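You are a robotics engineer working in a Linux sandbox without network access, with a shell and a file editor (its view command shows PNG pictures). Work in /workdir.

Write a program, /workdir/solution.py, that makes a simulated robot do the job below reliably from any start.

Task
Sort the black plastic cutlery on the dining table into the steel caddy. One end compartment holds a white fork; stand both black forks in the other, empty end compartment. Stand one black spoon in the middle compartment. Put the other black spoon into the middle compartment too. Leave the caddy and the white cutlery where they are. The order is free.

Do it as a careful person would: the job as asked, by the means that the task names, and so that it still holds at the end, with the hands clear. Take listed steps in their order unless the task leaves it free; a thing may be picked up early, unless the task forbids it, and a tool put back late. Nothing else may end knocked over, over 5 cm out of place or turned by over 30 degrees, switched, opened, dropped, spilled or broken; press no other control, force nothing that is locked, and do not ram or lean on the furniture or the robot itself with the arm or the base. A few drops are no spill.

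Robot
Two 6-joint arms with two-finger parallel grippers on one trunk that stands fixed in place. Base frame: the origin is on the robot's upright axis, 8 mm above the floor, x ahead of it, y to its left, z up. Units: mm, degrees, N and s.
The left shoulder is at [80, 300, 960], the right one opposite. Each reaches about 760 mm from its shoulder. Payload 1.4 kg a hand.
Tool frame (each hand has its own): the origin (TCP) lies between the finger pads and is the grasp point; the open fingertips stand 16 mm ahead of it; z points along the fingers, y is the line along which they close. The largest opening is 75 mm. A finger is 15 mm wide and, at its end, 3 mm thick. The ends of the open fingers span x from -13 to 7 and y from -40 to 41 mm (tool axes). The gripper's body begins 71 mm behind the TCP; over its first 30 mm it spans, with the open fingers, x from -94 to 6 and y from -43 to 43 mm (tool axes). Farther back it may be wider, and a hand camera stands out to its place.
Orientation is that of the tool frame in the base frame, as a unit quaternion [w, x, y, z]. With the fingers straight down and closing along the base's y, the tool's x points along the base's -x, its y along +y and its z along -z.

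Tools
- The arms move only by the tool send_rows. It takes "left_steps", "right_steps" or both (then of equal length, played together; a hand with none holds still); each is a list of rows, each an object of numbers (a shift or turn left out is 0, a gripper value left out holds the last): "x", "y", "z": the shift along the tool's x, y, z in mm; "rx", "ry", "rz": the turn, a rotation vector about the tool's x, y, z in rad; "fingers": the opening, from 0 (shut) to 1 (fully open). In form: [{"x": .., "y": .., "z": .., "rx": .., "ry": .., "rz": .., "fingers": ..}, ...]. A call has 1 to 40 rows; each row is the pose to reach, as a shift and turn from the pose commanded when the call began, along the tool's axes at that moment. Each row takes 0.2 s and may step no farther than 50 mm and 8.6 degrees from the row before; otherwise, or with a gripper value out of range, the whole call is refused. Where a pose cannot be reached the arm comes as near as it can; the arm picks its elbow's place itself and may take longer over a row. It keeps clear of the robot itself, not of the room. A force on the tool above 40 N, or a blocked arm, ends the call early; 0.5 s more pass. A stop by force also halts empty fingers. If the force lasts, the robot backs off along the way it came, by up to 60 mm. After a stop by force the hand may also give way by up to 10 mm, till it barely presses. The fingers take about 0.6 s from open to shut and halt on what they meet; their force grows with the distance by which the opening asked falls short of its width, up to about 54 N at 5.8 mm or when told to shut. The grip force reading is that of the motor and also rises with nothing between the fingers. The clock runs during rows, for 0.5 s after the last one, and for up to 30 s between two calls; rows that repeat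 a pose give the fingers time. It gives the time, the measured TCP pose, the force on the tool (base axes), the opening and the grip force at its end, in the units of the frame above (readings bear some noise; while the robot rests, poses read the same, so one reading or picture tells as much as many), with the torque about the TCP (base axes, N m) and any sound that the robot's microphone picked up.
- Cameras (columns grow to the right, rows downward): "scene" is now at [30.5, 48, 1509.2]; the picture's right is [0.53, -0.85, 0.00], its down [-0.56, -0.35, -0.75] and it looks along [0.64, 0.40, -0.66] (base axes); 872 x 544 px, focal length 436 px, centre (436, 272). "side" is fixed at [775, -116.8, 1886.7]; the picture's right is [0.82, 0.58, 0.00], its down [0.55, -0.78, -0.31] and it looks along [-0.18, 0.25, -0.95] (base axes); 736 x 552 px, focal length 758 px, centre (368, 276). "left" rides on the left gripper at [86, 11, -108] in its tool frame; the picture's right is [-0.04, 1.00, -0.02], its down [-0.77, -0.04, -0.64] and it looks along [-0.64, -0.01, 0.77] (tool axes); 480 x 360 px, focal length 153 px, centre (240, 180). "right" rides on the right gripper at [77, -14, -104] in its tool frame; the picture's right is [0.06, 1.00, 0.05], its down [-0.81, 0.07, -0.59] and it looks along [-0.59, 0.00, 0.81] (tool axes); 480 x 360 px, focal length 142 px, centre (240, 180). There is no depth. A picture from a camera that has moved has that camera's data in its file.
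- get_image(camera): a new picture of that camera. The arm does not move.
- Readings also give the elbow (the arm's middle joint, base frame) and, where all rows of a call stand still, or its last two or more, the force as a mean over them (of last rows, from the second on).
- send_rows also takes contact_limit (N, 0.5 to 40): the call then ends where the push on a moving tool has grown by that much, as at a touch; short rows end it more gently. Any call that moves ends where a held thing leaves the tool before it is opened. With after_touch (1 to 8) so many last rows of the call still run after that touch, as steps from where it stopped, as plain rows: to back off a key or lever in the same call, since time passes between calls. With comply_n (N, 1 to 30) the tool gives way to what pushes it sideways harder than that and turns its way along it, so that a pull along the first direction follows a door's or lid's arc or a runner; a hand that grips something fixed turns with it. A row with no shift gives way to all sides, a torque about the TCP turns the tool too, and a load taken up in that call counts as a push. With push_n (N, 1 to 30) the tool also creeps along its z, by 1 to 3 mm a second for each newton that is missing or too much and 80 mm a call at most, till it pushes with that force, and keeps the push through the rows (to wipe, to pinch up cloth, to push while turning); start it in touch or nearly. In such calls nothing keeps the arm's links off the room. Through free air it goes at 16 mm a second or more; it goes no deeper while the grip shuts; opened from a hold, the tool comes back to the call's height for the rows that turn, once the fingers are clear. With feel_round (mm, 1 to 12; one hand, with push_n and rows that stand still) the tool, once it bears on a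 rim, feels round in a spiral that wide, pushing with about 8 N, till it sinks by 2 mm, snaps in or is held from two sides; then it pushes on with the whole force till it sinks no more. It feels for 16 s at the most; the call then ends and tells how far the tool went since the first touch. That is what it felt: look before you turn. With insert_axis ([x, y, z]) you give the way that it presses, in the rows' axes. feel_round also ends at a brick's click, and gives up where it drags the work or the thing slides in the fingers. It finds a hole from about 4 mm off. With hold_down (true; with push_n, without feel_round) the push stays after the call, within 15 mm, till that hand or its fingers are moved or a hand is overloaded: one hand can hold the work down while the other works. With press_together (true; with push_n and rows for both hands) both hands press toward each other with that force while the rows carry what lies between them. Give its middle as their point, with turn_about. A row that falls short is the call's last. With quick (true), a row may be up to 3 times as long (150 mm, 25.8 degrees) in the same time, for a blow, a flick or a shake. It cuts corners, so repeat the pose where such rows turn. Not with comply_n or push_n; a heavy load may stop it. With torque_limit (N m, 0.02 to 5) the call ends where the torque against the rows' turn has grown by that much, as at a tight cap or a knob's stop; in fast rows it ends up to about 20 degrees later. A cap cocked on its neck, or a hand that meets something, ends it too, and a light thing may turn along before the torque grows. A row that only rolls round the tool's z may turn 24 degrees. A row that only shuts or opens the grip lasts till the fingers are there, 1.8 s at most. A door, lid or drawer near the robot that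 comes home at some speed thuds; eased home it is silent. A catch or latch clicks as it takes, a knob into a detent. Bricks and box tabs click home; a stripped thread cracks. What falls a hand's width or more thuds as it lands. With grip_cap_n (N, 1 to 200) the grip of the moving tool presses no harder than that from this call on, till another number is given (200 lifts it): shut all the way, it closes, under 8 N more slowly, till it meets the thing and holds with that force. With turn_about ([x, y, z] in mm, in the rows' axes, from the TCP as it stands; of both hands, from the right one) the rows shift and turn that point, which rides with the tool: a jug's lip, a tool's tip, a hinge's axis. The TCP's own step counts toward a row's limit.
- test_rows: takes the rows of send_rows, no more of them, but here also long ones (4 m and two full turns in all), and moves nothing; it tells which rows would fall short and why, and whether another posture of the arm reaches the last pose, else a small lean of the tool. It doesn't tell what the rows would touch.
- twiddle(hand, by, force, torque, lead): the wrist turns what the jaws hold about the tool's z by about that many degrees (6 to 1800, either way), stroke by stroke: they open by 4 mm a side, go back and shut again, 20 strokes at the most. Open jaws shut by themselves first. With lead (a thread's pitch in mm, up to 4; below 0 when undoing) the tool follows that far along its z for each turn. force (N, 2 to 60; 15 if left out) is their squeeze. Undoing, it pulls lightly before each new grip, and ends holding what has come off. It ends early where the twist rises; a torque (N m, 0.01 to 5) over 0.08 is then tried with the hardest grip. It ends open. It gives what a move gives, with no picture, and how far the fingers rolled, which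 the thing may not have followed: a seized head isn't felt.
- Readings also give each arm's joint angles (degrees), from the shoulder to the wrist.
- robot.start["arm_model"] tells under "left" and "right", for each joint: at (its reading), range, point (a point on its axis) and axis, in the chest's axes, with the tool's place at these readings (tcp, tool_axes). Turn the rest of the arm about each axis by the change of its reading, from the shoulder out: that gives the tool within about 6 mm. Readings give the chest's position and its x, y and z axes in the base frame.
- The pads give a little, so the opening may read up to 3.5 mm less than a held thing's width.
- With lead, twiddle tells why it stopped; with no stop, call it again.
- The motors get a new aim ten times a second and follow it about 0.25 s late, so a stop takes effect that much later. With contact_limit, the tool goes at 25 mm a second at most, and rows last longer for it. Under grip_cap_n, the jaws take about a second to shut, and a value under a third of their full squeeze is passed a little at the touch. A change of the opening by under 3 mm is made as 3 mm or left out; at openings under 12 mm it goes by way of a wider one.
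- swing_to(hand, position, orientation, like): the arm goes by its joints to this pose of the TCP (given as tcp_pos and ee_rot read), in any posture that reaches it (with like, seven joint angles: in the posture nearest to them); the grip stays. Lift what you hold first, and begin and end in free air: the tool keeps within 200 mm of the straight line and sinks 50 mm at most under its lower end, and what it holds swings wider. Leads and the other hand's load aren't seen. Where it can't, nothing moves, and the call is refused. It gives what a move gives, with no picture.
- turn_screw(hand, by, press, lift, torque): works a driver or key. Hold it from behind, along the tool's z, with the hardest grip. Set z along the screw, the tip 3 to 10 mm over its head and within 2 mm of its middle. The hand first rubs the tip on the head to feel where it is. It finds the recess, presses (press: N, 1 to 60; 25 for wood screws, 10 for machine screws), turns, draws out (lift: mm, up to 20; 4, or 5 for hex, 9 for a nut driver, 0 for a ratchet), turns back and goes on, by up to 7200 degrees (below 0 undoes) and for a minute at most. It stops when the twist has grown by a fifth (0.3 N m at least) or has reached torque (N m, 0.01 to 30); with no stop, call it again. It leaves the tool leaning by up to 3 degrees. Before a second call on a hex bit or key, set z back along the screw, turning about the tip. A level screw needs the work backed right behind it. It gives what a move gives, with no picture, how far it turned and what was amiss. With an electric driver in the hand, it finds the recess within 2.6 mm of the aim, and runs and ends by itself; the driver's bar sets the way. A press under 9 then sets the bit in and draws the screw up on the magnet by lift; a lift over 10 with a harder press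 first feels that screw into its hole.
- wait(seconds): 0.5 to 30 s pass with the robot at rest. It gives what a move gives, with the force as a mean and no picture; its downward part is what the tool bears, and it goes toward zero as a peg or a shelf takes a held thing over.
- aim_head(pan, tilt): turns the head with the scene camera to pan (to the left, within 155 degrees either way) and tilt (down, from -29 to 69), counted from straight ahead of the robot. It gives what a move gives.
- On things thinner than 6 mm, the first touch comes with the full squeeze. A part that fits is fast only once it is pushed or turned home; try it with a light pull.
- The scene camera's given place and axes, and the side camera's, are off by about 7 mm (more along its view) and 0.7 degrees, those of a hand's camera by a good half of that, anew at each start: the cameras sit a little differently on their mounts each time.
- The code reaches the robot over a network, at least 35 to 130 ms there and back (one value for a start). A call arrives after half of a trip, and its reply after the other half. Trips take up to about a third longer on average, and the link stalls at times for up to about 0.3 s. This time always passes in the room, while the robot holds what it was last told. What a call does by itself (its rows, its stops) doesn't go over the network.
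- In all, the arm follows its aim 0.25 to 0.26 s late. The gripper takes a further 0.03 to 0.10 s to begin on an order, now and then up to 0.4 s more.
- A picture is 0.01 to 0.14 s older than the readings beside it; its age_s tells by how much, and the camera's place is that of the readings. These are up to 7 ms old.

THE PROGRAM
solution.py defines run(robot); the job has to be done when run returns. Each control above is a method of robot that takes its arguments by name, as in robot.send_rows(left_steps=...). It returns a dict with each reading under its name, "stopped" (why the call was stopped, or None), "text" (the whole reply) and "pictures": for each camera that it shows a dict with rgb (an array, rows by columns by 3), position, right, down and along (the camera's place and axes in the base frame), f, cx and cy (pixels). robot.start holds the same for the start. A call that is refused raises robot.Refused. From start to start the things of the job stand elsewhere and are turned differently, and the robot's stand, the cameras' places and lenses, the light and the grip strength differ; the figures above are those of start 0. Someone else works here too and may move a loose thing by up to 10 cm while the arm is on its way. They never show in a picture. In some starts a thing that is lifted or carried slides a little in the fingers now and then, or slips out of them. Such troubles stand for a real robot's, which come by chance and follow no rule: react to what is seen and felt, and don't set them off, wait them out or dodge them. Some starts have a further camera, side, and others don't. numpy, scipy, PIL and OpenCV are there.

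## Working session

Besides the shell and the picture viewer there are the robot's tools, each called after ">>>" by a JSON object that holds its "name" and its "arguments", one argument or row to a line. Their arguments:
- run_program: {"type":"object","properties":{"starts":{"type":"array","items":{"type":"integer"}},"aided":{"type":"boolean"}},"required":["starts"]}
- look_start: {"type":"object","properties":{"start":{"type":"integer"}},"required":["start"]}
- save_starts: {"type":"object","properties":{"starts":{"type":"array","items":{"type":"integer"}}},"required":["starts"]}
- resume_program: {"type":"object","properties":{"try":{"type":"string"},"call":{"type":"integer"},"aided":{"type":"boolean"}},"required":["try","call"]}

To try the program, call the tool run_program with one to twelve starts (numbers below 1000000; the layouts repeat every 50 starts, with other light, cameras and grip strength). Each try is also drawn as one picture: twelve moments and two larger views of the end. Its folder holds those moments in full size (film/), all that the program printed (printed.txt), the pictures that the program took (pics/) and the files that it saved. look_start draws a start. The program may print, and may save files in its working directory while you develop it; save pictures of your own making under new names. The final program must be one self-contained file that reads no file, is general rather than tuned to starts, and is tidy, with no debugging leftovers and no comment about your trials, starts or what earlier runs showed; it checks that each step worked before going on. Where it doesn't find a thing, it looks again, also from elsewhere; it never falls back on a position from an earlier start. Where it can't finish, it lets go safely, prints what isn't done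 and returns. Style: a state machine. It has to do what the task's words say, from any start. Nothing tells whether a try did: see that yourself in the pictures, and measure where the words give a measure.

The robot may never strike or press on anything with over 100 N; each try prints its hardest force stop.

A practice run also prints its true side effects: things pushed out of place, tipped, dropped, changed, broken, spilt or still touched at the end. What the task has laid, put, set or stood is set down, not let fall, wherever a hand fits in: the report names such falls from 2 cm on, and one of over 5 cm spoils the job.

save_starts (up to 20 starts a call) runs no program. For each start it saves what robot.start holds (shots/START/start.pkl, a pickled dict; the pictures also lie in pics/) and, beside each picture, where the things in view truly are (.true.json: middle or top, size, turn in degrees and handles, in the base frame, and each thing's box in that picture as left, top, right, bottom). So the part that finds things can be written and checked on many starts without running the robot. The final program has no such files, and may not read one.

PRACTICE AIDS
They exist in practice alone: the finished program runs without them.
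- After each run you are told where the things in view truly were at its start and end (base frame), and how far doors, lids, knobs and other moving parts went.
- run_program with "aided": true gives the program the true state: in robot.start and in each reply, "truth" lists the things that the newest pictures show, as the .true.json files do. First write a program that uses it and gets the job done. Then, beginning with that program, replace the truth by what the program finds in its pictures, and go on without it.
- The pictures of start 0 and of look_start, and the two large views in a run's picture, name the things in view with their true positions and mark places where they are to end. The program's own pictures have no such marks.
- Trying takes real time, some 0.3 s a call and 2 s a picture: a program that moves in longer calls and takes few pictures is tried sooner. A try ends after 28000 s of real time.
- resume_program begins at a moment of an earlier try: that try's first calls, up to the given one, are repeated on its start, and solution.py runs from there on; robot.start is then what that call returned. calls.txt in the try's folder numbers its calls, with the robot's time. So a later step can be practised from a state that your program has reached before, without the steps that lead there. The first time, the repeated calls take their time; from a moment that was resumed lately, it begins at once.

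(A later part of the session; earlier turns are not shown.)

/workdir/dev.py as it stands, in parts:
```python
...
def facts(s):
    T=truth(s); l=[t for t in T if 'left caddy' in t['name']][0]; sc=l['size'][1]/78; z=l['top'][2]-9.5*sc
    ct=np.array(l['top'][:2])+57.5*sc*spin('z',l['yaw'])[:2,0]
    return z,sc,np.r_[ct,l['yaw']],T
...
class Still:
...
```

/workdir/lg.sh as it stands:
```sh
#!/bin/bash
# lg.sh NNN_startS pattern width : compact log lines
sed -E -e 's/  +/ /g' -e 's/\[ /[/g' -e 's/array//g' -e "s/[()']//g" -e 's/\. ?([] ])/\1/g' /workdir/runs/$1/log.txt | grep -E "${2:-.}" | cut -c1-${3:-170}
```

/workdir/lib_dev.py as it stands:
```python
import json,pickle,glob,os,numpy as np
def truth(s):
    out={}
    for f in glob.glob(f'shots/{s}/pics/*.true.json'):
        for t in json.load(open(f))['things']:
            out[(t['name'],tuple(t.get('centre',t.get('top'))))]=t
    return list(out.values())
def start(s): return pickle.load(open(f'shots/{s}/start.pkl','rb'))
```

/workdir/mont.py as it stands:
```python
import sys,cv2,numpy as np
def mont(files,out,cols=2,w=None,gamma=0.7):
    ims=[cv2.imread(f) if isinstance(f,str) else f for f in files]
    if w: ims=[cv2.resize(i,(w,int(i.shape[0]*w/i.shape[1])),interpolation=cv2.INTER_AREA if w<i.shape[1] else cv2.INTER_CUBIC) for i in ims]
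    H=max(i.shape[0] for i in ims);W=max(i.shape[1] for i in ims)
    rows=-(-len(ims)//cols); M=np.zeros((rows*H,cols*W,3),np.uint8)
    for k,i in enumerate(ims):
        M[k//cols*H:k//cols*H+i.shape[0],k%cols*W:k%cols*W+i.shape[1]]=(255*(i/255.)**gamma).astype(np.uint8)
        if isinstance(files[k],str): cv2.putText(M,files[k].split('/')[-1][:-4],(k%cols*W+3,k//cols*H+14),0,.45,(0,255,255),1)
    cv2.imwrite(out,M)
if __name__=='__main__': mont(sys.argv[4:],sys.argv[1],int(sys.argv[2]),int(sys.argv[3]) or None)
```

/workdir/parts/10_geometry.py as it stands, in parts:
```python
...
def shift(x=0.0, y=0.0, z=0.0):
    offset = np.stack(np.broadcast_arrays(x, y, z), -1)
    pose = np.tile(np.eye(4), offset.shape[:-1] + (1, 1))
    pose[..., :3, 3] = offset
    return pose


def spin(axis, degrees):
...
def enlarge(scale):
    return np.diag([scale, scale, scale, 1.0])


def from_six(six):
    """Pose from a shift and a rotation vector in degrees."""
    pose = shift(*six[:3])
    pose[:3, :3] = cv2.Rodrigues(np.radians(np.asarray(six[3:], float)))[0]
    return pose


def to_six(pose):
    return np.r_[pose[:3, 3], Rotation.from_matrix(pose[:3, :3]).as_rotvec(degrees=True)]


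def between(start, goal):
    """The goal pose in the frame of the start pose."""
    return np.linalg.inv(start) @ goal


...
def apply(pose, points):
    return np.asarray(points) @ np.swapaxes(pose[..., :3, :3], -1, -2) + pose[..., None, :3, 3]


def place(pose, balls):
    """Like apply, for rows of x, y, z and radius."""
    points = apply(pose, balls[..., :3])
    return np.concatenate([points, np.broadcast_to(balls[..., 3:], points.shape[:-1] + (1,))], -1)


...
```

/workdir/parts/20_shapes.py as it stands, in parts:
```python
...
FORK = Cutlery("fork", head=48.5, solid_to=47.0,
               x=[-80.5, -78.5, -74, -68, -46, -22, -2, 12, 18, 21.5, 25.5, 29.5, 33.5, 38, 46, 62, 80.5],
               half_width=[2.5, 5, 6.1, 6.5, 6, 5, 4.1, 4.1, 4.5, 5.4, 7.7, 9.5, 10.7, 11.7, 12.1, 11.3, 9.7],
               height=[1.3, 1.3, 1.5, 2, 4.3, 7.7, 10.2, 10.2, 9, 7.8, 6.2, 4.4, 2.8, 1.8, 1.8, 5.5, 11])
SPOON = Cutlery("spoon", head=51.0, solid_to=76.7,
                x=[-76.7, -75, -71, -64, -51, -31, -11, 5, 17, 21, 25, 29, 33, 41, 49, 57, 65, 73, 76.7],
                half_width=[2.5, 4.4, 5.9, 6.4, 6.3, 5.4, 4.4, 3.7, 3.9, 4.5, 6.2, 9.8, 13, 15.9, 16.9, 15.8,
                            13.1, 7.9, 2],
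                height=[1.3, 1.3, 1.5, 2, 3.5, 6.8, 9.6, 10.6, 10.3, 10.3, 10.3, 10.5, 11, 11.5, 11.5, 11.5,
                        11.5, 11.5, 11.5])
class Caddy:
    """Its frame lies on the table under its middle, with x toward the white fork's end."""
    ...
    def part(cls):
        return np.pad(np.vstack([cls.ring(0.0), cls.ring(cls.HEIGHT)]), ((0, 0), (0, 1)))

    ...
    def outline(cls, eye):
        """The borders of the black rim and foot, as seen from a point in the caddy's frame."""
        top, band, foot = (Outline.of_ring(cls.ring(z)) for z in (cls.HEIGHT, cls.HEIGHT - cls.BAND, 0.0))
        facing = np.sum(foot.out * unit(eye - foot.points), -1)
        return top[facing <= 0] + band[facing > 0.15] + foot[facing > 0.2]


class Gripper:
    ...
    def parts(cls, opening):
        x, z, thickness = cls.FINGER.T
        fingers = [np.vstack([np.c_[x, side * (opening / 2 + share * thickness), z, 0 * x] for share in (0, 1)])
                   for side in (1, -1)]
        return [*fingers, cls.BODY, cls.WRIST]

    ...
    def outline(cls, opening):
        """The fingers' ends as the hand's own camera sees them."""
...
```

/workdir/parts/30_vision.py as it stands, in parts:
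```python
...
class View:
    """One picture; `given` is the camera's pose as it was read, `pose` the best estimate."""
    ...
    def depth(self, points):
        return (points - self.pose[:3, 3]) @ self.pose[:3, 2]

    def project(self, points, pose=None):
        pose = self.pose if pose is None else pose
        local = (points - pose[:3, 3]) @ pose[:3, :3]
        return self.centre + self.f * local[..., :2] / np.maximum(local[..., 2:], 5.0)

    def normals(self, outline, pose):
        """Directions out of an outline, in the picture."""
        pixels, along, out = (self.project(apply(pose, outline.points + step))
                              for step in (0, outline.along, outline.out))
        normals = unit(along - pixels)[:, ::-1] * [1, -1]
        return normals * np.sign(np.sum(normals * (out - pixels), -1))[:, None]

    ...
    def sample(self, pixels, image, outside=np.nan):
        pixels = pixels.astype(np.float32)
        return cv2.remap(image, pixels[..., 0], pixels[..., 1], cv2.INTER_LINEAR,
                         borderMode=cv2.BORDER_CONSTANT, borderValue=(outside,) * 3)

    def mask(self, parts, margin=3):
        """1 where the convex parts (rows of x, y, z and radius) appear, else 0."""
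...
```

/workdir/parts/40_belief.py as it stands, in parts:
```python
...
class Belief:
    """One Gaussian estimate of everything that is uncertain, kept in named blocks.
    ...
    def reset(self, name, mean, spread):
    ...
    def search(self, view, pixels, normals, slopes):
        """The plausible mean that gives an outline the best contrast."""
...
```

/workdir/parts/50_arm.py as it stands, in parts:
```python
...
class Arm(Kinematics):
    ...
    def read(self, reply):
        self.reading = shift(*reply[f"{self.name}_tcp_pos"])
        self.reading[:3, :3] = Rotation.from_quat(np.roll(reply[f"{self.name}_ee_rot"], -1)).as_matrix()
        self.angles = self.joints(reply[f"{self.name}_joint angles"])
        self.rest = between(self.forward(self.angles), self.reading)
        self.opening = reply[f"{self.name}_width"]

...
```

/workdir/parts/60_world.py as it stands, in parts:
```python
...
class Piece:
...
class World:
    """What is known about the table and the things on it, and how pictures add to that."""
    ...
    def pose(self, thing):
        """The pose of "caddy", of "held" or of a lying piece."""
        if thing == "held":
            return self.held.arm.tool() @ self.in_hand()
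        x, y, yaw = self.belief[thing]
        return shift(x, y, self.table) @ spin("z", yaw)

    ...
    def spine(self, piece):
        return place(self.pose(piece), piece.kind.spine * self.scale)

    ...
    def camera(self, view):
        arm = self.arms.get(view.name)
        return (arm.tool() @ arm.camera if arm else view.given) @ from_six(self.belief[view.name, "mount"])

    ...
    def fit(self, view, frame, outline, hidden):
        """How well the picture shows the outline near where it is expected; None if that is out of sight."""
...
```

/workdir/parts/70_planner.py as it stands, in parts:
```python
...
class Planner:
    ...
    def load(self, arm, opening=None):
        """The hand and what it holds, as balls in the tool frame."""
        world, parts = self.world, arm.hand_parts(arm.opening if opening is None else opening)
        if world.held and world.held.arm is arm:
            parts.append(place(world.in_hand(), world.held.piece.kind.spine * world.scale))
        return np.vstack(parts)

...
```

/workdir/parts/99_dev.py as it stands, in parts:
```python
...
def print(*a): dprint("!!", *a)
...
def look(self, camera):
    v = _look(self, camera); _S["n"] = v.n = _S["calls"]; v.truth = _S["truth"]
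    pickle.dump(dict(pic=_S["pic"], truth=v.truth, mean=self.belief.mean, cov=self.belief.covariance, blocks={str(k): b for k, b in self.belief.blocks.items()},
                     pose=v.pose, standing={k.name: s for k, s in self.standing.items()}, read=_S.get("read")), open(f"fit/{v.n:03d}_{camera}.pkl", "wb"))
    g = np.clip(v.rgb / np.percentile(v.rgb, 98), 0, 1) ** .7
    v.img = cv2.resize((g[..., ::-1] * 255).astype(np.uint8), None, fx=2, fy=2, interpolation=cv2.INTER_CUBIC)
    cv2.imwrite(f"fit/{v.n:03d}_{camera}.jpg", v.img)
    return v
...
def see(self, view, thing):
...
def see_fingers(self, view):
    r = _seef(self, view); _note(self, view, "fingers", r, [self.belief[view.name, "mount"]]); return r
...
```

```bash
cd /workdir && cat dev.py; ls runs/021_start10 runs/021_start10/pics | head -30; ls tmp; cat runs/021_start10/pics/*007*left.json | head -60
```

```text
import sys,time; sys.path[:0]=['.']
from lib_dev import *
from mont import mont
exec(compile(''.join(open(f).read() for f in sorted(glob.glob('parts/[1-8]*.py'))),'ALL','exec'))
np.set_printoptions(precision=1,suppress=True,linewidth=200)
def tcp(r,h):
    p=shift(*r[h+'_tcp_pos']); p[:3,:3]=Rotation.from_quat(r[h+'_ee_rot'],scalar_first=True).as_matrix(); return p
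def facts(s):
    T=truth(s); l=[t for t in T if 'left caddy' in t['name']][0]; sc=l['size'][1]/78; z=l['top'][2]-9.5*sc
    ct=np.array(l['top'][:2])+57.5*sc*spin('z',l['yaw'])[:2,0]
    return z,sc,np.r_[ct,l['yaw']],T
def draw(v,pts,path=None,k=2,im=None,col=(0,255,0)):
    if im is None:
        g=np.clip(v.rgb/np.percentile(v.rgb,98),0,1)**.8
        im=cv2.resize((g[...,::-1]*255).astype(np.uint8),None,fx=k,fy=k,interpolation=cv2.INTER_CUBIC)
    for p in np.reshape(pts,(-1,2)):
        if np.all(np.abs(p)<5000): cv2.circle(im,tuple(int(x) for x in np.round((p+.5)*k-.5)),1,col,-1)
    if path: cv2.imwrite(path,im)
    return im
class Still:
    def __init__(s,d): s.start=d
    def get_image(s,camera): return s.start
def nearest(T,p):
    t=min((t for t in T if 'plastic' in t['name']),key=lambda t:np.hypot(t['centre'][0]-p[0],t['centre'][1]-p[1]))
    return t,np.r_[p[:2]-np.array(t['centre'][:2]),wrap(p[2]-t['yaw'])]
def blacks(s):
    z,sc,c,T=facts(s); C=shift(*c[:2])@spin('z',c[2]); P=[t for t in T if 'plastic' in t['name'] and t['tilt']<30]
    pile=[t for t in T if 'plastic' in t['name'] and t['tilt']>150]; m=np.mean([t['centre'] for t in pile],0)
    return [t for t in P if t['tilt']<2 and norm(np.array(t['centre'])-m)>0],m
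def true_world(s):
    d=start(s); z,sc,c,T=facts(s); w=World(Still(d)); v=w.look('scene')
    w.belief.reset('table',[z,sc],[.5,.002]); w.belief.reset('caddy',c,[.5,.5,.5]); w.see(v,'caddy')
    return w,v
runs/021_start10:
calls.txt
film
film.png
fit
log.txt
pics
printed.txt
solution.py

runs/021_start10/pics:
000_left.json
000_left.png
000_right.json
000_right.png
000_scene.json
000_scene.png
000_side.json
000_side.png
005_scene.json
005_scene.png
008_left.json
008_left.png
010_left.json
010_left.png
017_scene.json
017_scene.png
020_left.json
020_left.png
022_left.json
a.png
err.py
err2.py
m.png
m0.png
m1.png
m2.png
m3.png
m4.png
ov.py
prof.py
res.pkl
room.py
side.png
t3.py
t_det.py
t_far.py
t_fing.py
t_fing2.py
t_gr.py
t_lay.py
t_plan.py
t_rel.py
t_sur.py
t_top.py
top.pycat: 'runs/021_start10/pics/*007*left.json': No such file or directory
```

```bash
cd /workdir && cat runs/021_start10/pics/010_left.json; head -12 runs/021_start10/calls.txt | cut -c1-200; cat > tmp/replay.py <<'E'
"""views(run): (call, View, pkl) for every picture that a run took."""
from dev import *
from PIL import Image
def views(run):
    pk=sorted(glob.glob(f'runs/{run}/fit/*.pkl')); pn=[p for p in sorted(glob.glob(f'runs/{run}/pics/*.png')) if '/000_' not in p]
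    for a,b in zip(pk,pn):
        n,cam=os.path.basename(a)[:-4].split('_'); assert cam in b,(a,b)
        d=pickle.load(open(a,'rb')); v=View(cam,dict(d['pic'],rgb=np.array(Image.open(b).convert('RGB')))); v.pose=d['pose']; v.path=b
        yield int(n),v,d
E
cat > tmp/t_f.py <<'E'
import sys; sys.path[:0]=['.','tmp']
from replay import *
from scipy.optimize import least_squares
# true geometry fixed, camera pose + focal (+ k1) free
def run(name,upto=9):
    s=int(name.split('start')[1]); z,sc,c,T=facts(s%50) if s<30 else None
    for n,v,d in views(name):
        if n>upto: break
        Cf=shift(*c[:2],z)@spin('z',c[2])@enlarge(sc)
        things=[(Cf,None)]
        bl=[eval(k.replace('<','"').replace('>','"').replace('Piece','dict')) for k in d['blocks'] if 'Piece' in k]
        pcs=[t for t in T if 'plastic' in t['name'] and t['tilt']<1]
        for t in pcs:
            kind=FORK if 'fork' in t['name'] else SPOON
            F=shift(*t['centre'][:2],z)@spin('z',t['yaw'])@enlarge(sc)
            things.append((F,kind))
        yield n,v,d,things
if __name__=='__main__':
  for name in sys.argv[1:]:
    for n,v,d,things in run(name):
        s=int(name.split('start')[1]); st=start(s); w=World(Still(st))
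        for a in w.arms.values(): a.read(d['read'])
        b=Belief(); b.reset('cam',0,[25,25,25,2,2,2]); b.reset('f',[0,0],[.05,.02])
        base=v.pose.copy(); f0=v.f
        def proj(P):
            px=(v.project(P,base@from_six(b['cam']))-v.centre)/f0; r2=np.minimum((px**2).sum(-1,keepdims=True),4)
            return v.centre+f0*px*(1+b['f'][0])*(1+b['f'][1]*r2)
        z,sc,c,T=facts(s); w.belief.reset('table',[z,sc],[1,1]); w.belief.reset('caddy',c,[1,1,1])
        out=[]
        for k,(F,kind) in enumerate(things):
            v.pose=base@from_six(b['cam'])
            b.reset(k,0,[.4,.4,.4])
            o=kind.outline if kind else Caddy.outline(between(F,v.pose)[:3,3])
            P=apply(F,o.points); px=proj(P)
            hid=v.mask([place(things[0][0],Caddy.part())] if kind else [])
            if v.name!='scene':
                keep=v.pose; v.pose=w.camera(v); hid=hid+v.mask(w.arms[v.name].parts()[:-1],6); v.pose=keep
            o=o[(v.sample(px[None],hid,1.0)[0]==0)&(v.depth(P)>25)]
            if len(o.points)<30: continue
            if kind and np.median(v.sample(proj(apply(F,kind.spine[:,:3]))[None],v.gray))>np.percentile(v.gray,60): continue
            r=b.fit(v,lambda:proj(apply(F@shift(*b[k][:2])@spin('z',b[k][2]),o.points)),v.normals(o,F)); out.append(round(r,2))
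        sd=np.sqrt(np.diag(b.covariance))[b.blocks['f']]
        true=base@from_six(b['cam'])
        print(name,n,v.name,f"f {f0:.0f} df% {100*b['f'][0]:.1f}±{100*sd[0]:.1f} k1% {100*b['f'][1]:.2f}±{100*sd[1]:.2f}",out,to_six(between(v.given,true)))
E
python3 tmp/t_f.py 021_start10 021_start5 021_start8 021_start9 021_start11 021_start12 021_start14 021_start20
```

```text
{"position": [319.8, 194.3, 935.5], "right": [-0.1101, 0.9932, -0.0374], "down": [0.0661, 0.0449, 0.9968], "along": [0.9917, 0.1072, -0.0706], "f": 163.3, "cx": 240.0, "cy": 180.0, "age_s": 0.036}1 5.3 s send_rows
2 10.5 s send_rows
3 10.7 s get_image
4 23.0 s send_rows
5 23.1 s get_image
6 26.5 s send_rows
7 26.6 s get_image
8 27.8 s send_rows
9 29.0 s send_rows
10 30.3 s send_rows
11 34.8 s send_rows
12 35.0 s get_image
021_start10 3 scene f 326 df% -2.6±2.1 k1% 0.16±1.82 [np.float64(0.96), np.float64(0.99), np.float64(0.99), np.float64(0.97), np.float64(0.96)] [-2.6  0.2  3.1  0.  -0.7 -0.1]Traceback (most recent call last):
  File "/workdir/tmp/t_f.py", line 20, in <module>
    for n,v,d,things in run(name):
                        ~~~^^^^^^
  File "/workdir/tmp/t_f.py", line 11, in run
    bl=[eval(k.replace('<','"').replace('>','"').replace('Piece','dict')) for k in d['blocks'] if 'Piece' in k]
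        ~~~~^^^^^^^^^^^^^^^^^^^^^^^^^^^^^^^^^^^^^^^^^^^^^^^^^^^^^^^^^^^^^
  File "<string>", line 1
    dict(kind=""run_path".Cutlery object at 0x7f7225a11940", number=0)
              ^^^^^^^^^^
SyntaxError: invalid syntax. Perhaps you forgot a comma?
```

```bash
cd /workdir && sed -i '/bl=\[eval/d; s/out.append(round(r,2))/out.append(round(float(r),2))/' tmp/t_f.py && python3 tmp/t_f.py 021_start10 021_start5 021_start8 021_start9 021_start11 021_start12 021_start14 021_start20
```

```text
021_start10 3 scene f 326 df% -2.6±2.1 k1% 0.16±1.82 [0.96, 0.99, 0.99, 0.97, 0.96] [-2.6  0.2  3.1  0.  -0.7 -0.1]
021_start10 5 left f 163 df% 1.2±1.2 k1% 0.28±0.70 [0.96, 0.95, 0.93] [ 5.1 -6.5 -2.2  3.3 -0.7  0.7]
021_start10 7 left f 163 df% -2.4±3.1 k1% -0.17±0.76 [0.99, 0.0] [15.1  0.9  9.5  4.5 -2.   2.5]
021_start5 3 scene f 386 df% -1.3±2.3 k1% 0.01±1.39 [0.97, 0.95, 0.93, 1.0, 1.0] [ 3.9 -4.3  4.7 -0.7 -0.3  0.9]
021_start5 5 left f 162 df% -1.9±3.4 k1% -0.40±1.07 [1.0] [ 8.7  1.   0.5 -1.2 -2.8  2.8]
021_start5 7 left f 162 df% 0.6±1.5 k1% -0.73±0.60 [0.94, 0.96, 0.89] [ 4.4  2.1  0.4 -1.  -2.8  4.3]
021_start5 9 left f 162 df% -2.3±0.9 k1% 1.31±0.50 [1.0, 0.91, 0.96, 0.92, 0.89] [ 8.1  1.9  5.4 -0.8 -3.8  3.9]
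021_start8 3 scene f 356 df% 0.2±2.2 k1% -0.34±1.69 [0.96, 0.99, 0.97, 1.0, 1.0] [-0.6  1.  -1.9 -0.4  0.2  0.5]
021_start8 5 left f 168 df% -0.5±2.7 k1% -0.50±0.71 [0.81, 0.0, 0.72] [-2.1  1.6  7.2 -0.4 -1.7  2.2]
021_start8 7 left f 168 df% 1.0±2.4 k1% 1.12±0.72 [0.88, 0.73] [-5.   2.9  2.7  0.9 -1.3  2.2]
021_start8 9 left f 168 df% 0.5±2.7 k1% 0.53±1.51 [1.0, 0.99] [-1.   5.8  5.4  0.3 -1.4  1.2]
021_start9 3 scene f 353 df% -1.1±1.9 k1% 0.51±1.82 [0.95, 1.0, 0.95, 0.99, 0.96] [-0.5 -8.7  0.5 -0.3  0.3 -0.6]
021_start9 5 left f 148 df% 4.5±1.6 k1% 0.76±0.92 [0.96, 0.95, 0.0] [  1.4 -10.3 -15.4   1.2   1.6   0.1]
021_start9 7 left f 148 df% -0.0±1.5 k1% -0.24±0.71 [0.94, 0.95, 0.84] [  0.3  -5.3 -10.3   3.6   0.7  -1.4]
021_start9 9 left f 148 df% 0.0±5.0 k1% 0.00±2.00 [] [ 4.3 -8.5 -1.6  1.   3.1  0.4]
021_start11 3 scene f 354 df% 0.1±2.3 k1% 0.18±1.77 [0.96, 1.0, 0.99, 1.0, 0.96] [ 3.3  2.1  8.2  0.1  0.8 -0.3]
021_start11 5 left f 155 df% -0.6±1.9 k1% -0.28±0.72 [0.82, 0.91, 0.88] [ 6.6  0.3 -2.6  1.4 -0.7 -1. ]
021_start11 7 left f 155 df% 0.1±2.8 k1% -0.32±0.77 [0.98, 0.76, 0.0] [10.3  2.1  1.9  2.  -1.2  1.5]
021_start11 9 left f 155 df% -0.5±2.9 k1% 0.57±0.67 [0.98, 0.61, 0.0, 0.97] [ 9.4  0.5 -2.   1.1 -0.9 -0.2]
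021_start12 3 scene f 383 df% -0.3±2.3 k1% 0.03±1.62 [0.95, 0.93, 0.93, 1.0, 0.97] [-3.8 -6.1  2.6 -0.4  0.3  0.3]
021_start12 5 left f 173 df% -1.4±2.6 k1% -0.55±1.33 [0.8] [ 4.9 -5.1  0.1 -1.5 -1.3 -1.1]
021_start12 7 left f 173 df% -3.8±1.5 k1% -0.23±0.63 [0.83, 0.82, 0.72] [ 2.9 -3.6  3.5 -2.  -1.3  0.6]
021_start12 9 left f 173 df% -0.2±2.0 k1% -0.87±1.04 [0.93, 0.82, 0.0] [ 0.3  3.1  3.5 -0.5  0.1  0.2]
021_start14 3 scene f 396 df% -0.5±2.3 k1% -0.57±1.46 [0.95, 1.0, 0.93, 1.0, 1.0] [ 1.  -3.1 -2.6 -0.3  0.3  0.1]
021_start14 5 left f 163 df% -0.7±1.4 k1% -0.02±0.91 [0.96, 0.96] [-1.2  1.8 -3.9  0.9  1.  -0.3]
021_start14 7 left f 163 df% -1.9±3.1 k1% -0.86±0.59 [0.86, 0.0, 0.7] [ 0.6  1.  -1.7  0.2 -0.  -0.3]
021_start14 9 left f 163 df% -0.6±1.5 k1% 0.06±0.56 [0.96, 0.71, 0.83] [-5.7  5.3 -5.7  0.2  1.1 -0.4]
021_start20 3 scene f 362 df% 0.3±2.0 k1% -1.41±1.45 [0.97, 0.96, 1.0, 1.0, 1.0] [ 3.7 -5.8  5.1 -0.  -0.7  0.3]
021_start20 5 left f 157 df% -0.3±2.0 k1% -1.07±0.92 [0.97, 0.85] [-7.8  3.6  1.5 -0.9  1.9 -1.1]
021_start20 7 left f 157 df% 1.0±2.0 k1% 0.48±0.83 [0.96, 0.88, 0.99] [-4.5  4.8 -3.9 -0.7  0.7 -1.5]
021_start20 9 left f 157 df% 2.9±1.6 k1% -0.14±0.44 [1.0, 1.0, 0.96, 0.91] [-8.4  0.7 -7.4 -0.6  2.1 -1.1]
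```

```bash
cd /workdir && cat > tmp/t_f2.py <<'E'
import sys; sys.path[:0]=['.','tmp']
from replay import *
from multiprocessing import Pool
def one(s):
    d=start(s); z,sc,c,T=facts(s); w=World(Still(d))
    sc=np.mean([t['size'][0]/(161 if 'fork' in t['name'] else 153.4) for t in T if 'plastic' in t['name']])
    w.belief.reset(('scene','mount'),0,[8,8,30,.8,.8,.8])
    w.belief.reset('table',[z,sc],[.5,.002]); w.belief.reset('caddy',c,[.6,.6,.5]); v=w.look('scene'); r=[w.see(v,'caddy')]
    for k,t in enumerate(t for t in T if 'plastic' in t['name'] and t['tilt']<1):
        p=Piece(FORK if 'fork' in t['name'] else SPOON,k); w.belief.reset(p,[*t['centre'][:2],t['yaw']],[.4,.4,.4])
        if np.median(v.sample(v.project(w.spine(p)[:,:3])[None],v.gray))<.6*np.percentile(v.gray,70): r.append(w.see(v,p))
    sd=np.sqrt(np.diag(w.belief.covariance))[w.belief.blocks['scene','mount']]
    ms=[]
    for h in w.arms:
        w.belief.reset((h,'mount'),0,[4,4,12,.3,.3,.3]); w.see_fingers(w.look(h)); ms.append(w.belief[h,'mount'][:3])
    return s,w.belief['scene','mount'],sd[2],sum(bool(x) for x in r),ms
if __name__=='__main__':
    R=Pool(4).map(one,range(30))
    for s,m,sd,n,ms in R: print(s,m,round(sd,1),n,*ms)
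    print(np.mean([r[1] for r in R],0),np.std([r[1] for r in R],0)); M=np.array([r[4] for r in R]).reshape(-1,3); print(M.mean(0),M.std(0))
E
nproc; python3 tmp/t_f2.py
```

```text
2
0 [-1.8 -3.3 -4.4 -0.5 -0.4  0.3] 3.9 3 [-1.5  3.  10.3] [-1.1 -1.6 -2. ]
1 [  0.3   1.4 -19.    0.2   0.2  -0.1] 4.9 2 [-3.5 -0.6 -0. ] [ 1.7 -3.5  1. ]
2 [  2.1  -0.8 -13.3  -0.3  -0.2  -0.5] 3.2 4 [1.9 1.  0.9] [ 1.   1.4 10.1]
3 [-2.3 -3.8  6.5 -0.2 -0.   0.1] 2.9 4 [2.2 0.  3.2] [-4.1  0.2 12.8]
4 [-1.7 -0.5 -1.2 -0.1 -0.4 -0.1] 1.8 5 [ 6.4 -1.2  4.7] [-0.6  3.1 -3.1]
5 [ 0.9 -1.  -4.3 -0.4 -0.1  0.8] 3.2 5 [-0.6 -2.5  6. ] [0.1 1.3 0.2]
6 [ 1.8 -0.  -2.9  0.3 -0.4 -0.4] 2.3 5 [-1.2 -3.2 -5. ] [-1.1  0.8  4.9]
7 [-3.7 -5.2  5.8  0.1 -0.4  0.2] 3.1 3 [-3.7  0.7 -3.3] [-1.5  1.6 -4.2]
8 [-1.4  0.9  1.  -0.4  0.3  0.5] 2.7 4 [-7.3 -3.   9.4] [-0.7 -5.3 -3.3]
9 [ 0.8 -5.9 -7.4 -0.2  0.2 -0.6] 2.0 5 [ 0.1 -4.4 -0.9] [-0.8  0.3  4.8]
10 [ -3.6  -0.6 -15.6  -0.1  -0.6  -0.2] 2.6 5 [ 3.2 -0.7  6.6] [ 1.9 -3.6  6. ]
11 [ 4.   1.2 10.   0.1  0.7 -0.3] 2.1 5 [1.5 0.7 2.1] [0.7 3.4 5.6]
12 [-0.8 -2.9  2.5 -0.1  0.1  0.2] 2.7 3 [-0.5 -2.4  0.6] [ 3.2 -1.6  4.6]
13 [-4.1 -4.9  2.7  0.1 -0.3  0. ] 8.6 2 [-2.8  0.8  2.2] [ 4.  -3.1  1.4]
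14 [ 2.3 -1.1 -6.6 -0.1  0.2  0.2] 2.9 4 [-0.8  0.2 -3.4] [-3.5 -5.5 -6.1]
15 [ 1.1 -4.6  1.7 -0.2  0.2  0.1] 2.8 4 [-2.  -6.1  0.7] [-1.7 -1.  -0.9]
16 [ 4.1 -3.8 -4.2 -0.7 -0.5  0.3] 2.3 5 [ 4.1 -1.7 -4.6] [-4.2 -1.8  5.1]
17 [-2.7 -4.   7.4  0.4 -0.2 -0.1] 3.8 2 [-0.1 -2.6  3.6] [-3.2  3.1 -1.4]
18 [ 5.4  0.5  8.4 -0.7  0.  -0.3] 4.6 4 [-2.1 -0.5  1.7] [-2.3  3.2  1. ]
19 [-1.  -3.4 11.8  0.2  0.2  0.1] 3.0 4 [-3.5 -1.5  0.8] [2.9 1.7 1.3]
20 [ 2.3 -3.5  9.4  0.1 -0.6  0.4] 2.8 5 [-1.7 -0.8  3.8] [ 1.4  2.1 -3.9]
21 [ -2.2   1.4 -13.8  -0.7  -0.3  -0. ] 2.5 4 [0.6 2.8 3.5] [ 0.9  1.4 11. ]
22 [-2.7  4.3 -1.8  0.   0.3  0. ] 2.8 4 [  1.4   1.2 -14.2] [-1.1 -2.   3. ]
23 [ 4.1 -4.3  4.1 -0.3 -0.4  0.3] 2.5 4 [ 0.2 -1.6 -7. ] [  0.8  -4.5 -11.7]
24 [ 1.2  2.5  5.7 -0.5  0.3 -0. ] 4.8 2 [-0.2 -2.7 -7.4] [ 2.9 -1.6  3.2]
25 [-1.1 -3.  -7.3 -0.  -0.2 -0.1] 3.5 2 [ 2.1 -1.5 -4.5] [-2.8 -0.7 -3.2]
26 [-2.7 -6.1  6.5  0.6  0.2  0.6] 2.3 5 [-1.9  0.4 -4.5] [ 1.3 -2.   5.4]
27 [ 3.7 -3.8 -0.6 -0.1  0.6  0.5] 3.3 2 [ 3.3 -0.9  3.1] [ 2.9  1.8 -3.7]
28 [ 0.3  6.4  9.7 -0.1  0.1 -0.3] 2.4 4 [-2.   2.2  4.7] [ 1.4 -1.2  1.8]
29 [ 3.4  3.2 -0.2 -0.1  0.1 -0.2] 5.2 3 [ 0.7 -3.2 -1.7] [ 5.4 -0.3  7.9]
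[ 0.2 -1.5 -0.3 -0.1 -0.   0. ] [2.7 3.1 8.  0.3 0.3 0.3]
[-0.1 -0.7  1. ] [2.6 2.3 5.3]
```

```bash
cd /workdir && cat >> tmp/replay.py <<'E'
import re
def world_at(name,v,d):
    """A World with the belief as it was when this picture was taken."""
    st=startof(name); w=World(Still(st))
    for a in w.arms.values(): a.read(d['read'])
    w.belief.mean,w.belief.covariance=d['mean'].copy(),d['cov'].copy()
    for k,b in d['blocks'].items():
        if k in('caddy','held'): w.belief.blocks[k]=b
        elif 'Piece' in k: w.belief.blocks[k]=b
    w.standing={FORK:d['standing']['fork'],SPOON:d['standing']['spoon']}
    v.pose=w.camera(v); return w
def startof(name):
    s=int(name.split('start')[1])
    f=f'runs/{name}/start.pkl'
    return pickle.load(open(f,'rb')) if os.path.exists(f) else start(s)
E
cat > tmp/t_c.py <<'E'
import sys; sys.path[:0]=['.','tmp']
from replay import *
name=sys.argv[1]
for n,v,d in views(name):
    if n!=int(sys.argv[2]): continue
    for seed in range(3):
      for infl in (1,2,4):
        w=world_at(name,v,d); w.belief.random=np.random.default_rng(seed); w.belief.covariance*=infl**2
        w.see_fingers(v); sd=np.sqrt(np.diag(w.belief.covariance))
        r=w.see(v,'caddy'); print(seed,infl,r,w.belief.last[:3],w.table,w.scale,sd[0],round(sd[1],4),w.belief['left','joints'],w.belief['left','play'],w.belief['scene','mount'])
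    break
E
python3 tmp/t_c.py 021_start10 7
```

```text
0 1 0.0 (89, np.float64(0.550561797752809), np.float64(11.752155226899008)) 732.6867249073094 1.0109824419061166 12.291354127598506 0.0203 [-0.7  0.7  0.7  1.1 -0.6  0.6] [-0. -0. -0. -0.  0.  0.] [-0.9  0.9  0.6 -0.2 -0.1 -0.1]
0 2 0.9887640449438202 (89, np.float64(0.9887640449438202), np.float64(8.396903216840295)) 717.6745009878426 1.0418107516418376 24.534048819301738 0.0405 [-0.2  1.8  0.1  1.6 -0.1  1.2] [ 0.4 -1.4 -0.6  0.2  0.5  0.1] [ -2.2   2.3 -10.4  -0.2  -0.4  -0.1]
0 4 0.9887640449438202 (89, np.float64(0.9887640449438202), np.float64(3.5450900132676684)) 719.3909258938388 1.040554867511537 48.98483365312939 0.0809 [-0.3  1.9 -0.5  2.3  0.1  1.5] [ 0.3 -1.5 -0.3  0.2  0.6  0.3] [ -1.7   3.1 -11.8  -0.2  -0.4  -0.1]
1 1 0.0 (89, np.float64(0.5280898876404494), np.float64(11.486896458465306)) 732.6899980787299 1.0109794478159402 12.29131440922536 0.0203 [-0.7  0.7  0.7  1.1 -0.6  0.6] [-0. -0. -0. -0.  0.  0.] [-0.9  0.9  0.6 -0.2 -0.1 -0.1]
1 2 0.9887640449438202 (89, np.float64(0.9887640449438202), np.float64(8.453278028561371)) 717.8874074397612 1.0414094502990363 24.53391997330124 0.0405 [-0.3  1.8  0.1  1.6 -0.1  1.2] [ 0.4 -1.4 -0.6  0.2  0.5  0.1] [ -2.2   2.3 -10.3  -0.2  -0.4  -0.1]
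1 4 0.9887640449438202 (89, np.float64(0.9887640449438202), np.float64(3.570054355621221)) 718.9589309396955 1.041310978046458 48.984544209873505 0.0809 [-0.3  2.  -0.4  2.3  0.1  1.4] [ 0.3 -1.5 -0.3  0.2  0.6  0.3] [ -1.7   3.1 -11.9  -0.2  -0.5  -0.1]
2 1 0.0 (89, np.float64(0.550561797752809), np.float64(11.806970133741894)) 732.6949829871702 1.0109739923251404 12.291280477851128 0.0203 [-0.7  0.7  0.7  1.1 -0.6  0.6] [-0. -0. -0. -0.  0.  0.] [-0.9  0.9  0.6 -0.2 -0.1 -0.1]
2 2 0.9887640449438202 (89, np.float64(0.9887640449438202), np.float64(8.398364215312123)) 717.8357377519548 1.0414968398658744 24.534178734420344 0.0405 [-0.2  1.8  0.1  1.6 -0.1  1.2] [ 0.4 -1.4 -0.6  0.2  0.5  0.1] [ -2.2   2.3 -10.3  -0.2  -0.4  -0.1]
2 4 0.9887640449438202 (89, np.float64(0.9887640449438202), np.float64(3.55600066379939)) 719.0847155422033 1.0411405184817397 48.984863551987715 0.0809 [-0.3  1.9 -0.5  2.3  0.1  1.4] [ 0.3 -1.5 -0.2  0.2  0.6  0.3] [ -1.7   3.  -11.9  -0.2  -0.5  -0.1]
```

```bash
cd /workdir && python3 - <<'E'
import glob,re,numpy as np,collections
R=collections.defaultdict(list)
for f in glob.glob('runs/01[3-5]_start*/log.txt')+glob.glob('runs/021_start*/log.txt'):
    if '021_start10' in f: continue
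    st=None
    for l in open(f):
        if l.startswith('=='): st=l.split()[1]
        m=re.search(r'\d+ (\w+) ([a-z]+)\d?: (ok|FAIL) n(\d+) ([\d.]+) sur (\d+)',l)
        if m: R[st,'scene' if m[1]=='scene' else 'hand',m[2]].append((m[3]=='ok',int(m[4]),float(m[5]),int(m[6])))
for k,v in sorted(R.items()):
    v=np.array(v,float); ok=v[:,0]>0
    print(k,len(v),'fail',int((~ok).sum()),'share',np.percentile(v[ok,2],[2,10,50]).round(2),'sur',np.percentile(v[ok,3],[50,90,98]).round(0),round(v[ok,3].mean(),1))
E
cat tmp/err2.py | head -60
```

```text
('aim', 'hand', 'held') 93 fail 0 share [0.86 0.93 0.98] sur [0. 0. 1.] 0.1
('aim', 'scene', 'caddy') 71 fail 0 share [0.83 0.93 1.  ] sur [0. 0. 0.] 0.0
('aim', 'scene', 'held') 5 fail 0 share [0.66 0.69 1.  ] sur [1. 4. 5.] 1.6
('approach', 'hand', 'fingers') 540 fail 3 share [0.73 0.84 0.96] sur [0. 0. 0.] 0.0
('approach', 'hand', 'fork') 254 fail 1 share [0.76 0.82 0.92] sur [1. 3. 5.] 1.4
('approach', 'hand', 'spoon') 286 fail 19 share [0.62 0.76 0.94] sur [ 1.  6. 12.] 2.5
('calibrate', 'hand', 'caddy') 70 fail 1 share [0.73 0.79 0.9 ] sur [ 3.  8. 12.] 4.0
('calibrate', 'hand', 'fingers') 70 fail 2 share [0.73 0.8  0.94] sur [ 0.  6. 11.] 1.9
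('calibrate', 'hand', 'fork') 40 fail 0 share [0.72 0.75 0.85] sur [1. 4. 4.] 1.2
('calibrate', 'hand', 'spoon') 32 fail 0 share [0.75 0.88 0.98] sur [1. 4. 4.] 1.6
('carry', 'hand', 'caddy') 95 fail 1 share [0.64 0.72 0.86] sur [2. 5. 8.] 2.6
('carry', 'hand', 'fork') 34 fail 3 share [0.7  0.72 0.79] sur [1. 1. 2.] 0.6
('carry', 'hand', 'held') 94 fail 1 share [0.86 0.93 1.  ] sur [0. 1. 2.] 0.2
('carry', 'hand', 'spoon') 7 fail 0 share [0.85 0.87 0.94] sur [0. 1. 1.] 0.3
('grasp', 'hand', 'fingers') 30 fail 1 share [0.8  0.84 0.98] sur [0. 0. 0.] 0.0
('grasp', 'hand', 'fork') 15 fail 0 share [0.76 0.79 0.88] sur [1. 2. 2.] 0.8
('grasp', 'hand', 'spoon') 15 fail 0 share [0.72 0.8  0.91] sur [1. 2. 4.] 1.1
('lift', 'hand', 'held') 94 fail 0 share [0.79 0.92 0.98] sur [1. 3. 5.] 1.1
('survey', 'hand', 'caddy') 56 fail 0 share [0.93 0.96 1.  ] sur [0. 2. 4.] 0.4
('survey', 'hand', 'fork') 29 fail 11 share [0.61 0.62 0.68] sur [0. 6. 8.] 1.6
('survey', 'hand', 'spoon') 22 fail 17 share [0.62 0.62 0.64] sur [ 5. 13. 15.] 7.4
('survey', 'scene', 'caddy') 220 fail 0 share [0.85 0.93 0.96] sur [0. 1. 8.] 0.5
('survey', 'scene', 'fork') 459 fail 50 share [0.61 0.64 0.96] sur [0. 0. 1.] 0.1
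('survey', 'scene', 'spoon') 378 fail 208 share [0.61 0.71 1.  ] sur [1. 2. 4.] 1.0
import sys,pickle; sys.path[:0]=['.','src']
from kin import *
from lib_dev import *
np.set_printoptions(precision=1,suppress=True,linewidth=200)
res=pickle.load(open('tmp/res.pkl','rb'))
for s in (7,4):
  for h in ('right','left'):
    d=start(s); k=Kinematics(d['arm_model'][h],np.array(d['chest position']))
    E=[r for r in res if r[0]==s and r[1]==h and r[2]>85]
    for mode in (0,1):
      def f(p,raw=False):
        o=[]
        for _,_,sc,x,H,rd,Rt in E:
            q=k.joints(rd[h+'_joint angles']); p0,R0=k.forward(q); p1,R1=k.forward(q+p[:6])
            B=from_rotvec(np.radians(p[15:18])); p1=k.root+B@(p1-k.root)+p[12:15]; R1=B@R1
            m=np.r_[p1-p0+R1@p[6:9],np.degrees(to_rotvec(R1@R0.T))+R1@p[9:12]]
            C=np.linalg.inv(H)+np.diag([.7]*3+[.15]*3)**2
            o.append(m-x if raw else np.linalg.cholesky(np.linalg.inv(C)).T@(m-x))
        if raw: return np.array(o)
        return np.r_[np.ravel(o),p/np.r_[[2]*6,[3]*3,[.3]*3,[4 if mode else .01]*3,[.5 if mode else .001]*3]]
      p=optimize.least_squares(f,np.zeros(18),loss='soft_l1').x
      print(s,h,len(E),p[:6],p[6:12],p[12:],'rms',f(p,1).std(0))
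```

```bash
cd /workdir && bash lg.sh 021_start20 '==|!!|cost|IN \[|sound|table' 210 | grep -v -E '== (recover|retire)' | head -90
```

```text
== raise_arms t=0
== survey t=10.6
 table 812.3 1.076 caddy [795.7 125 345.9] [fork, [521.8, 104.5, -178.1], spoon, [473.9, 270.4, -83.8], fork, [654.4, 23.2, -173.3], spoon, [721.1, 313.9, 168.3]] [f, 0.94, True, s, 0.92, True, f, 0.91, True, s
 IN []
== choose t=10.6
 cost 6.9 left spoon [473.9 270.4 -83.8] pad [54.9 0 8.2] z [-7 0 -99.8] x -1 spot None q [-18 46 75.8 59.9 -3.6 65.8] cpu 0.7
== calibrate t=10.6
== choose t=23.5
 cost 6.0 left spoon [482 278.5 -83.9] pad [55.6 0 9.6] z [-7 -7 -99.5] x -1 spot None q [-16.3 52.3 67.3 66.5 -2 69.5] cpu 0.6
== approach t=23.5
== grasp t=31.9
== lift t=42.4
== carry t=46.0
 cost 0.7 seat [-1.9 5.2] head -2 q [-9.1 52.6 49.7 -19.2 6.5 -0.4] [-9.1 63.2 57.8 -28.1 7.1 0.5]
== aim t=52.5
 cost 0.7 seat [-1.9 5.2] head -1 q [-9.3 52.6 50 -19.7 5.8 -0.4] [-9.2 63.2 58.1 -28.7 6.4 0.4]
== lower t=55.9
== release t=62.7
== survey t=75.4
 table 807.0 1.078 caddy [807.1 128.4 345.8] [fork, [530.2, 108.5, -178.2], fork, [663.2, 26.5, -173.5], spoon, [731.8, 319.2, 168.2]] [f, 0.94, True, f, 0.91, True, s, 0.9, True, s, 0.72, False]
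 IN [s, [-27., 25., 91], 93, 3]
== choose t=75.4
 cost 26.4 left spoon [731.8 319.2 168.2] pad [55 0 11.7] z [-57.4 0 -81.9] x 1 spot [571.4, 335.4], -105 q [4.5 67.9 39.8 39.2 9.3 15.1] cpu 0.9
== approach t=75.4
== grasp t=89.2
== lift t=99.4
== lay_down t=102.8
== survey t=123.5
 table 807.6 1.076 caddy [805 129.5 345.9] [fork, [529 , 109.3, -178.2], fork, [661.8, 27.6, -173.4], spoon, [571.1, 337.2, -105.6]] [f, 0.93, True, f, 0.91, True, s, 0.88, True, s, 0.73, False]
 IN [s, [-25., 24., 90], 93, 3]
== choose t=123.5
 cost 3.1 left spoon [571.1 337.2 -105.6] pad [54.9 0 8.4] z [-17.4 0 -98.5] x -1 spot None q [-10 56.4 60.5 62.7 -9.9 97.3] cpu 0.6
== approach t=123.5
== grasp t=137.1
== lift t=146.5
== carry t=149.7
 cost 2.2 seat [-1.9 -5.2] head 0 q [-15.3 53.5 42.5 -7.2 -0.5 2.6] [-15.5 62.6 53.5 -17.6 -1.1 2.4]
== aim t=156.7
 cost 2.1 seat [-1.9 -5.2] head 0 q [-15.4 53.4 42.7 -7.5 -0.7 2.6] [-15.5 62.6 53.7 -17.9 -1.3 2.4]
== lower t=159.2
== release t=166.1
== survey t=179.4
 table 807.0 1.077 caddy [805.8 129.7 345.9] [fork, [529.6, 109.7, -178.2], fork, [662.4, 27.9, -173.4]] [f, 0.93, True, f, 0.91, True, s, 0.72, False]
 IN [s, [-24., -25., 91], 95, 1, s, [-25., 24., 91], 93, 3]
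== choose t=179.4
 cost 16.1 left fork [529.6 109.7 -178.2] pad [5.4 0 9.4] z [-17.4 0 -98.5] x 1 spot [543.8, 153.6], 90 q [-21.9 61.1 48.3 62.1 -4.1 -21.7] cpu 1.9
== approach t=179.4
== grasp t=193.5
== lift t=202.7
== lay_down t=205.9
== survey t=226.2
 table 806.3 1.076 caddy [805.8 128.9 345.8] [fork, [662.5, 27.2, -173.4], fork, [541.6, 154.9, 89.6]] [f, 0.91, True, f, 0.87, True, s, 0.75, False]
 IN [s, [-24., -25., 92], 95, 1, s, [-26., 25., 92], 93, 3]
== choose t=226.2
 cost 1.5 left fork [541.6 154.9 89.6] pad [52.2 0 8.4] z [-17.4 0 -98.5] x -1 spot None q [-2.6 56 61.2 63 9.9 -90.6] cpu 1.3
== approach t=226.2
== grasp t=239.8
== lift t=249.7
== carry t=253.1
 cost 0.1 seat [-1.7 5.2] head 1 q [-9.5 43.9 50.7 2.2 4 -0.6] [-9.3 47.5 83.7 -34.4 4.2 -0.6]
== aim t=261.8
 cost 0.2 seat [-1.7 5.2] head 1 q [-9.5 43.6 51.4 1.7 3.9 -0.7] [-9.4 47.4 84 -34.8 4.1 -0.7]
== lower t=264.6
== release t=271.6
== survey t=283.7
 table 805.4 1.076 caddy [806.1 127.9 345.8] [fork, [662.7, 26.2, -173.5]] [f, 0.91, True, s, 0.75, False, f, 0.67, False]
 IN [f, [-90., 25., 96], 98, 1, s, [-25., -24., 93], 95, 1, s, [-26., 25., 93], 93, 3]
== choose t=283.7
 cost 26.9 left fork [662.7 26.2 -173.5] pad [5.4 0 13.7] z [-57.4 34.6 -74.2] x 1 spot [570.2, 204.1], -120 q [-22 69.3 41.5 27.7 1.8 -35.5] cpu 1.7
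== approach t=283.7
== grasp t=299.8
== lift t=307.2
== lay_down t=310.4
!! lay_down: stopped in row 17 left hand: the held thing left the tool; the commanded pose is now the measured one
== survey t=324.4
 table 803.5 1.075 caddy [806.1 126.8 345.8] [spoon, [566.2, 185.1, -86.3]] [f, 0.73, False]
 IN [f, [-90., 26., 98], 98, 1, s, [-25., -23., 95], 95, 1, s, [-26., 27., 95], 93, 3]
== choose t=380.8
 cost 43.6 left spoon [566.2 185.1 -86.3] pad [54.8 0 13] z [-7 24.1 -96.8] x -1 spot None q [-25.5 65.2 42.2 62.7 -10.1 62.9] cpu 0.6
== approach t=380.8
== grasp t=398.1
== lift t=407.7
== carry t=410.9
 cost 48.8 seat [-1.9 -5.2] head 7 q [-17.2 52.4 47.8 -14.6 -9.7 1.2] [-17.3 63 55.9 -23.5 -10.3 0.7]
== aim t=417.7
 cost 48.9 seat [-0.1 -5.6] head 26 q [-24.5 55.9 54.8 -39.3 -34.1 10.7] [-22.5 72 38.9 -16.1 -34.2 -0.9]
== lower t=421.4
!! lower: stopped in row 3 left hand: the held thing left the tool; the commanded pose is now the measured one
== carry t=434.4
!! carry: the fingers have no hold of the spoon
```

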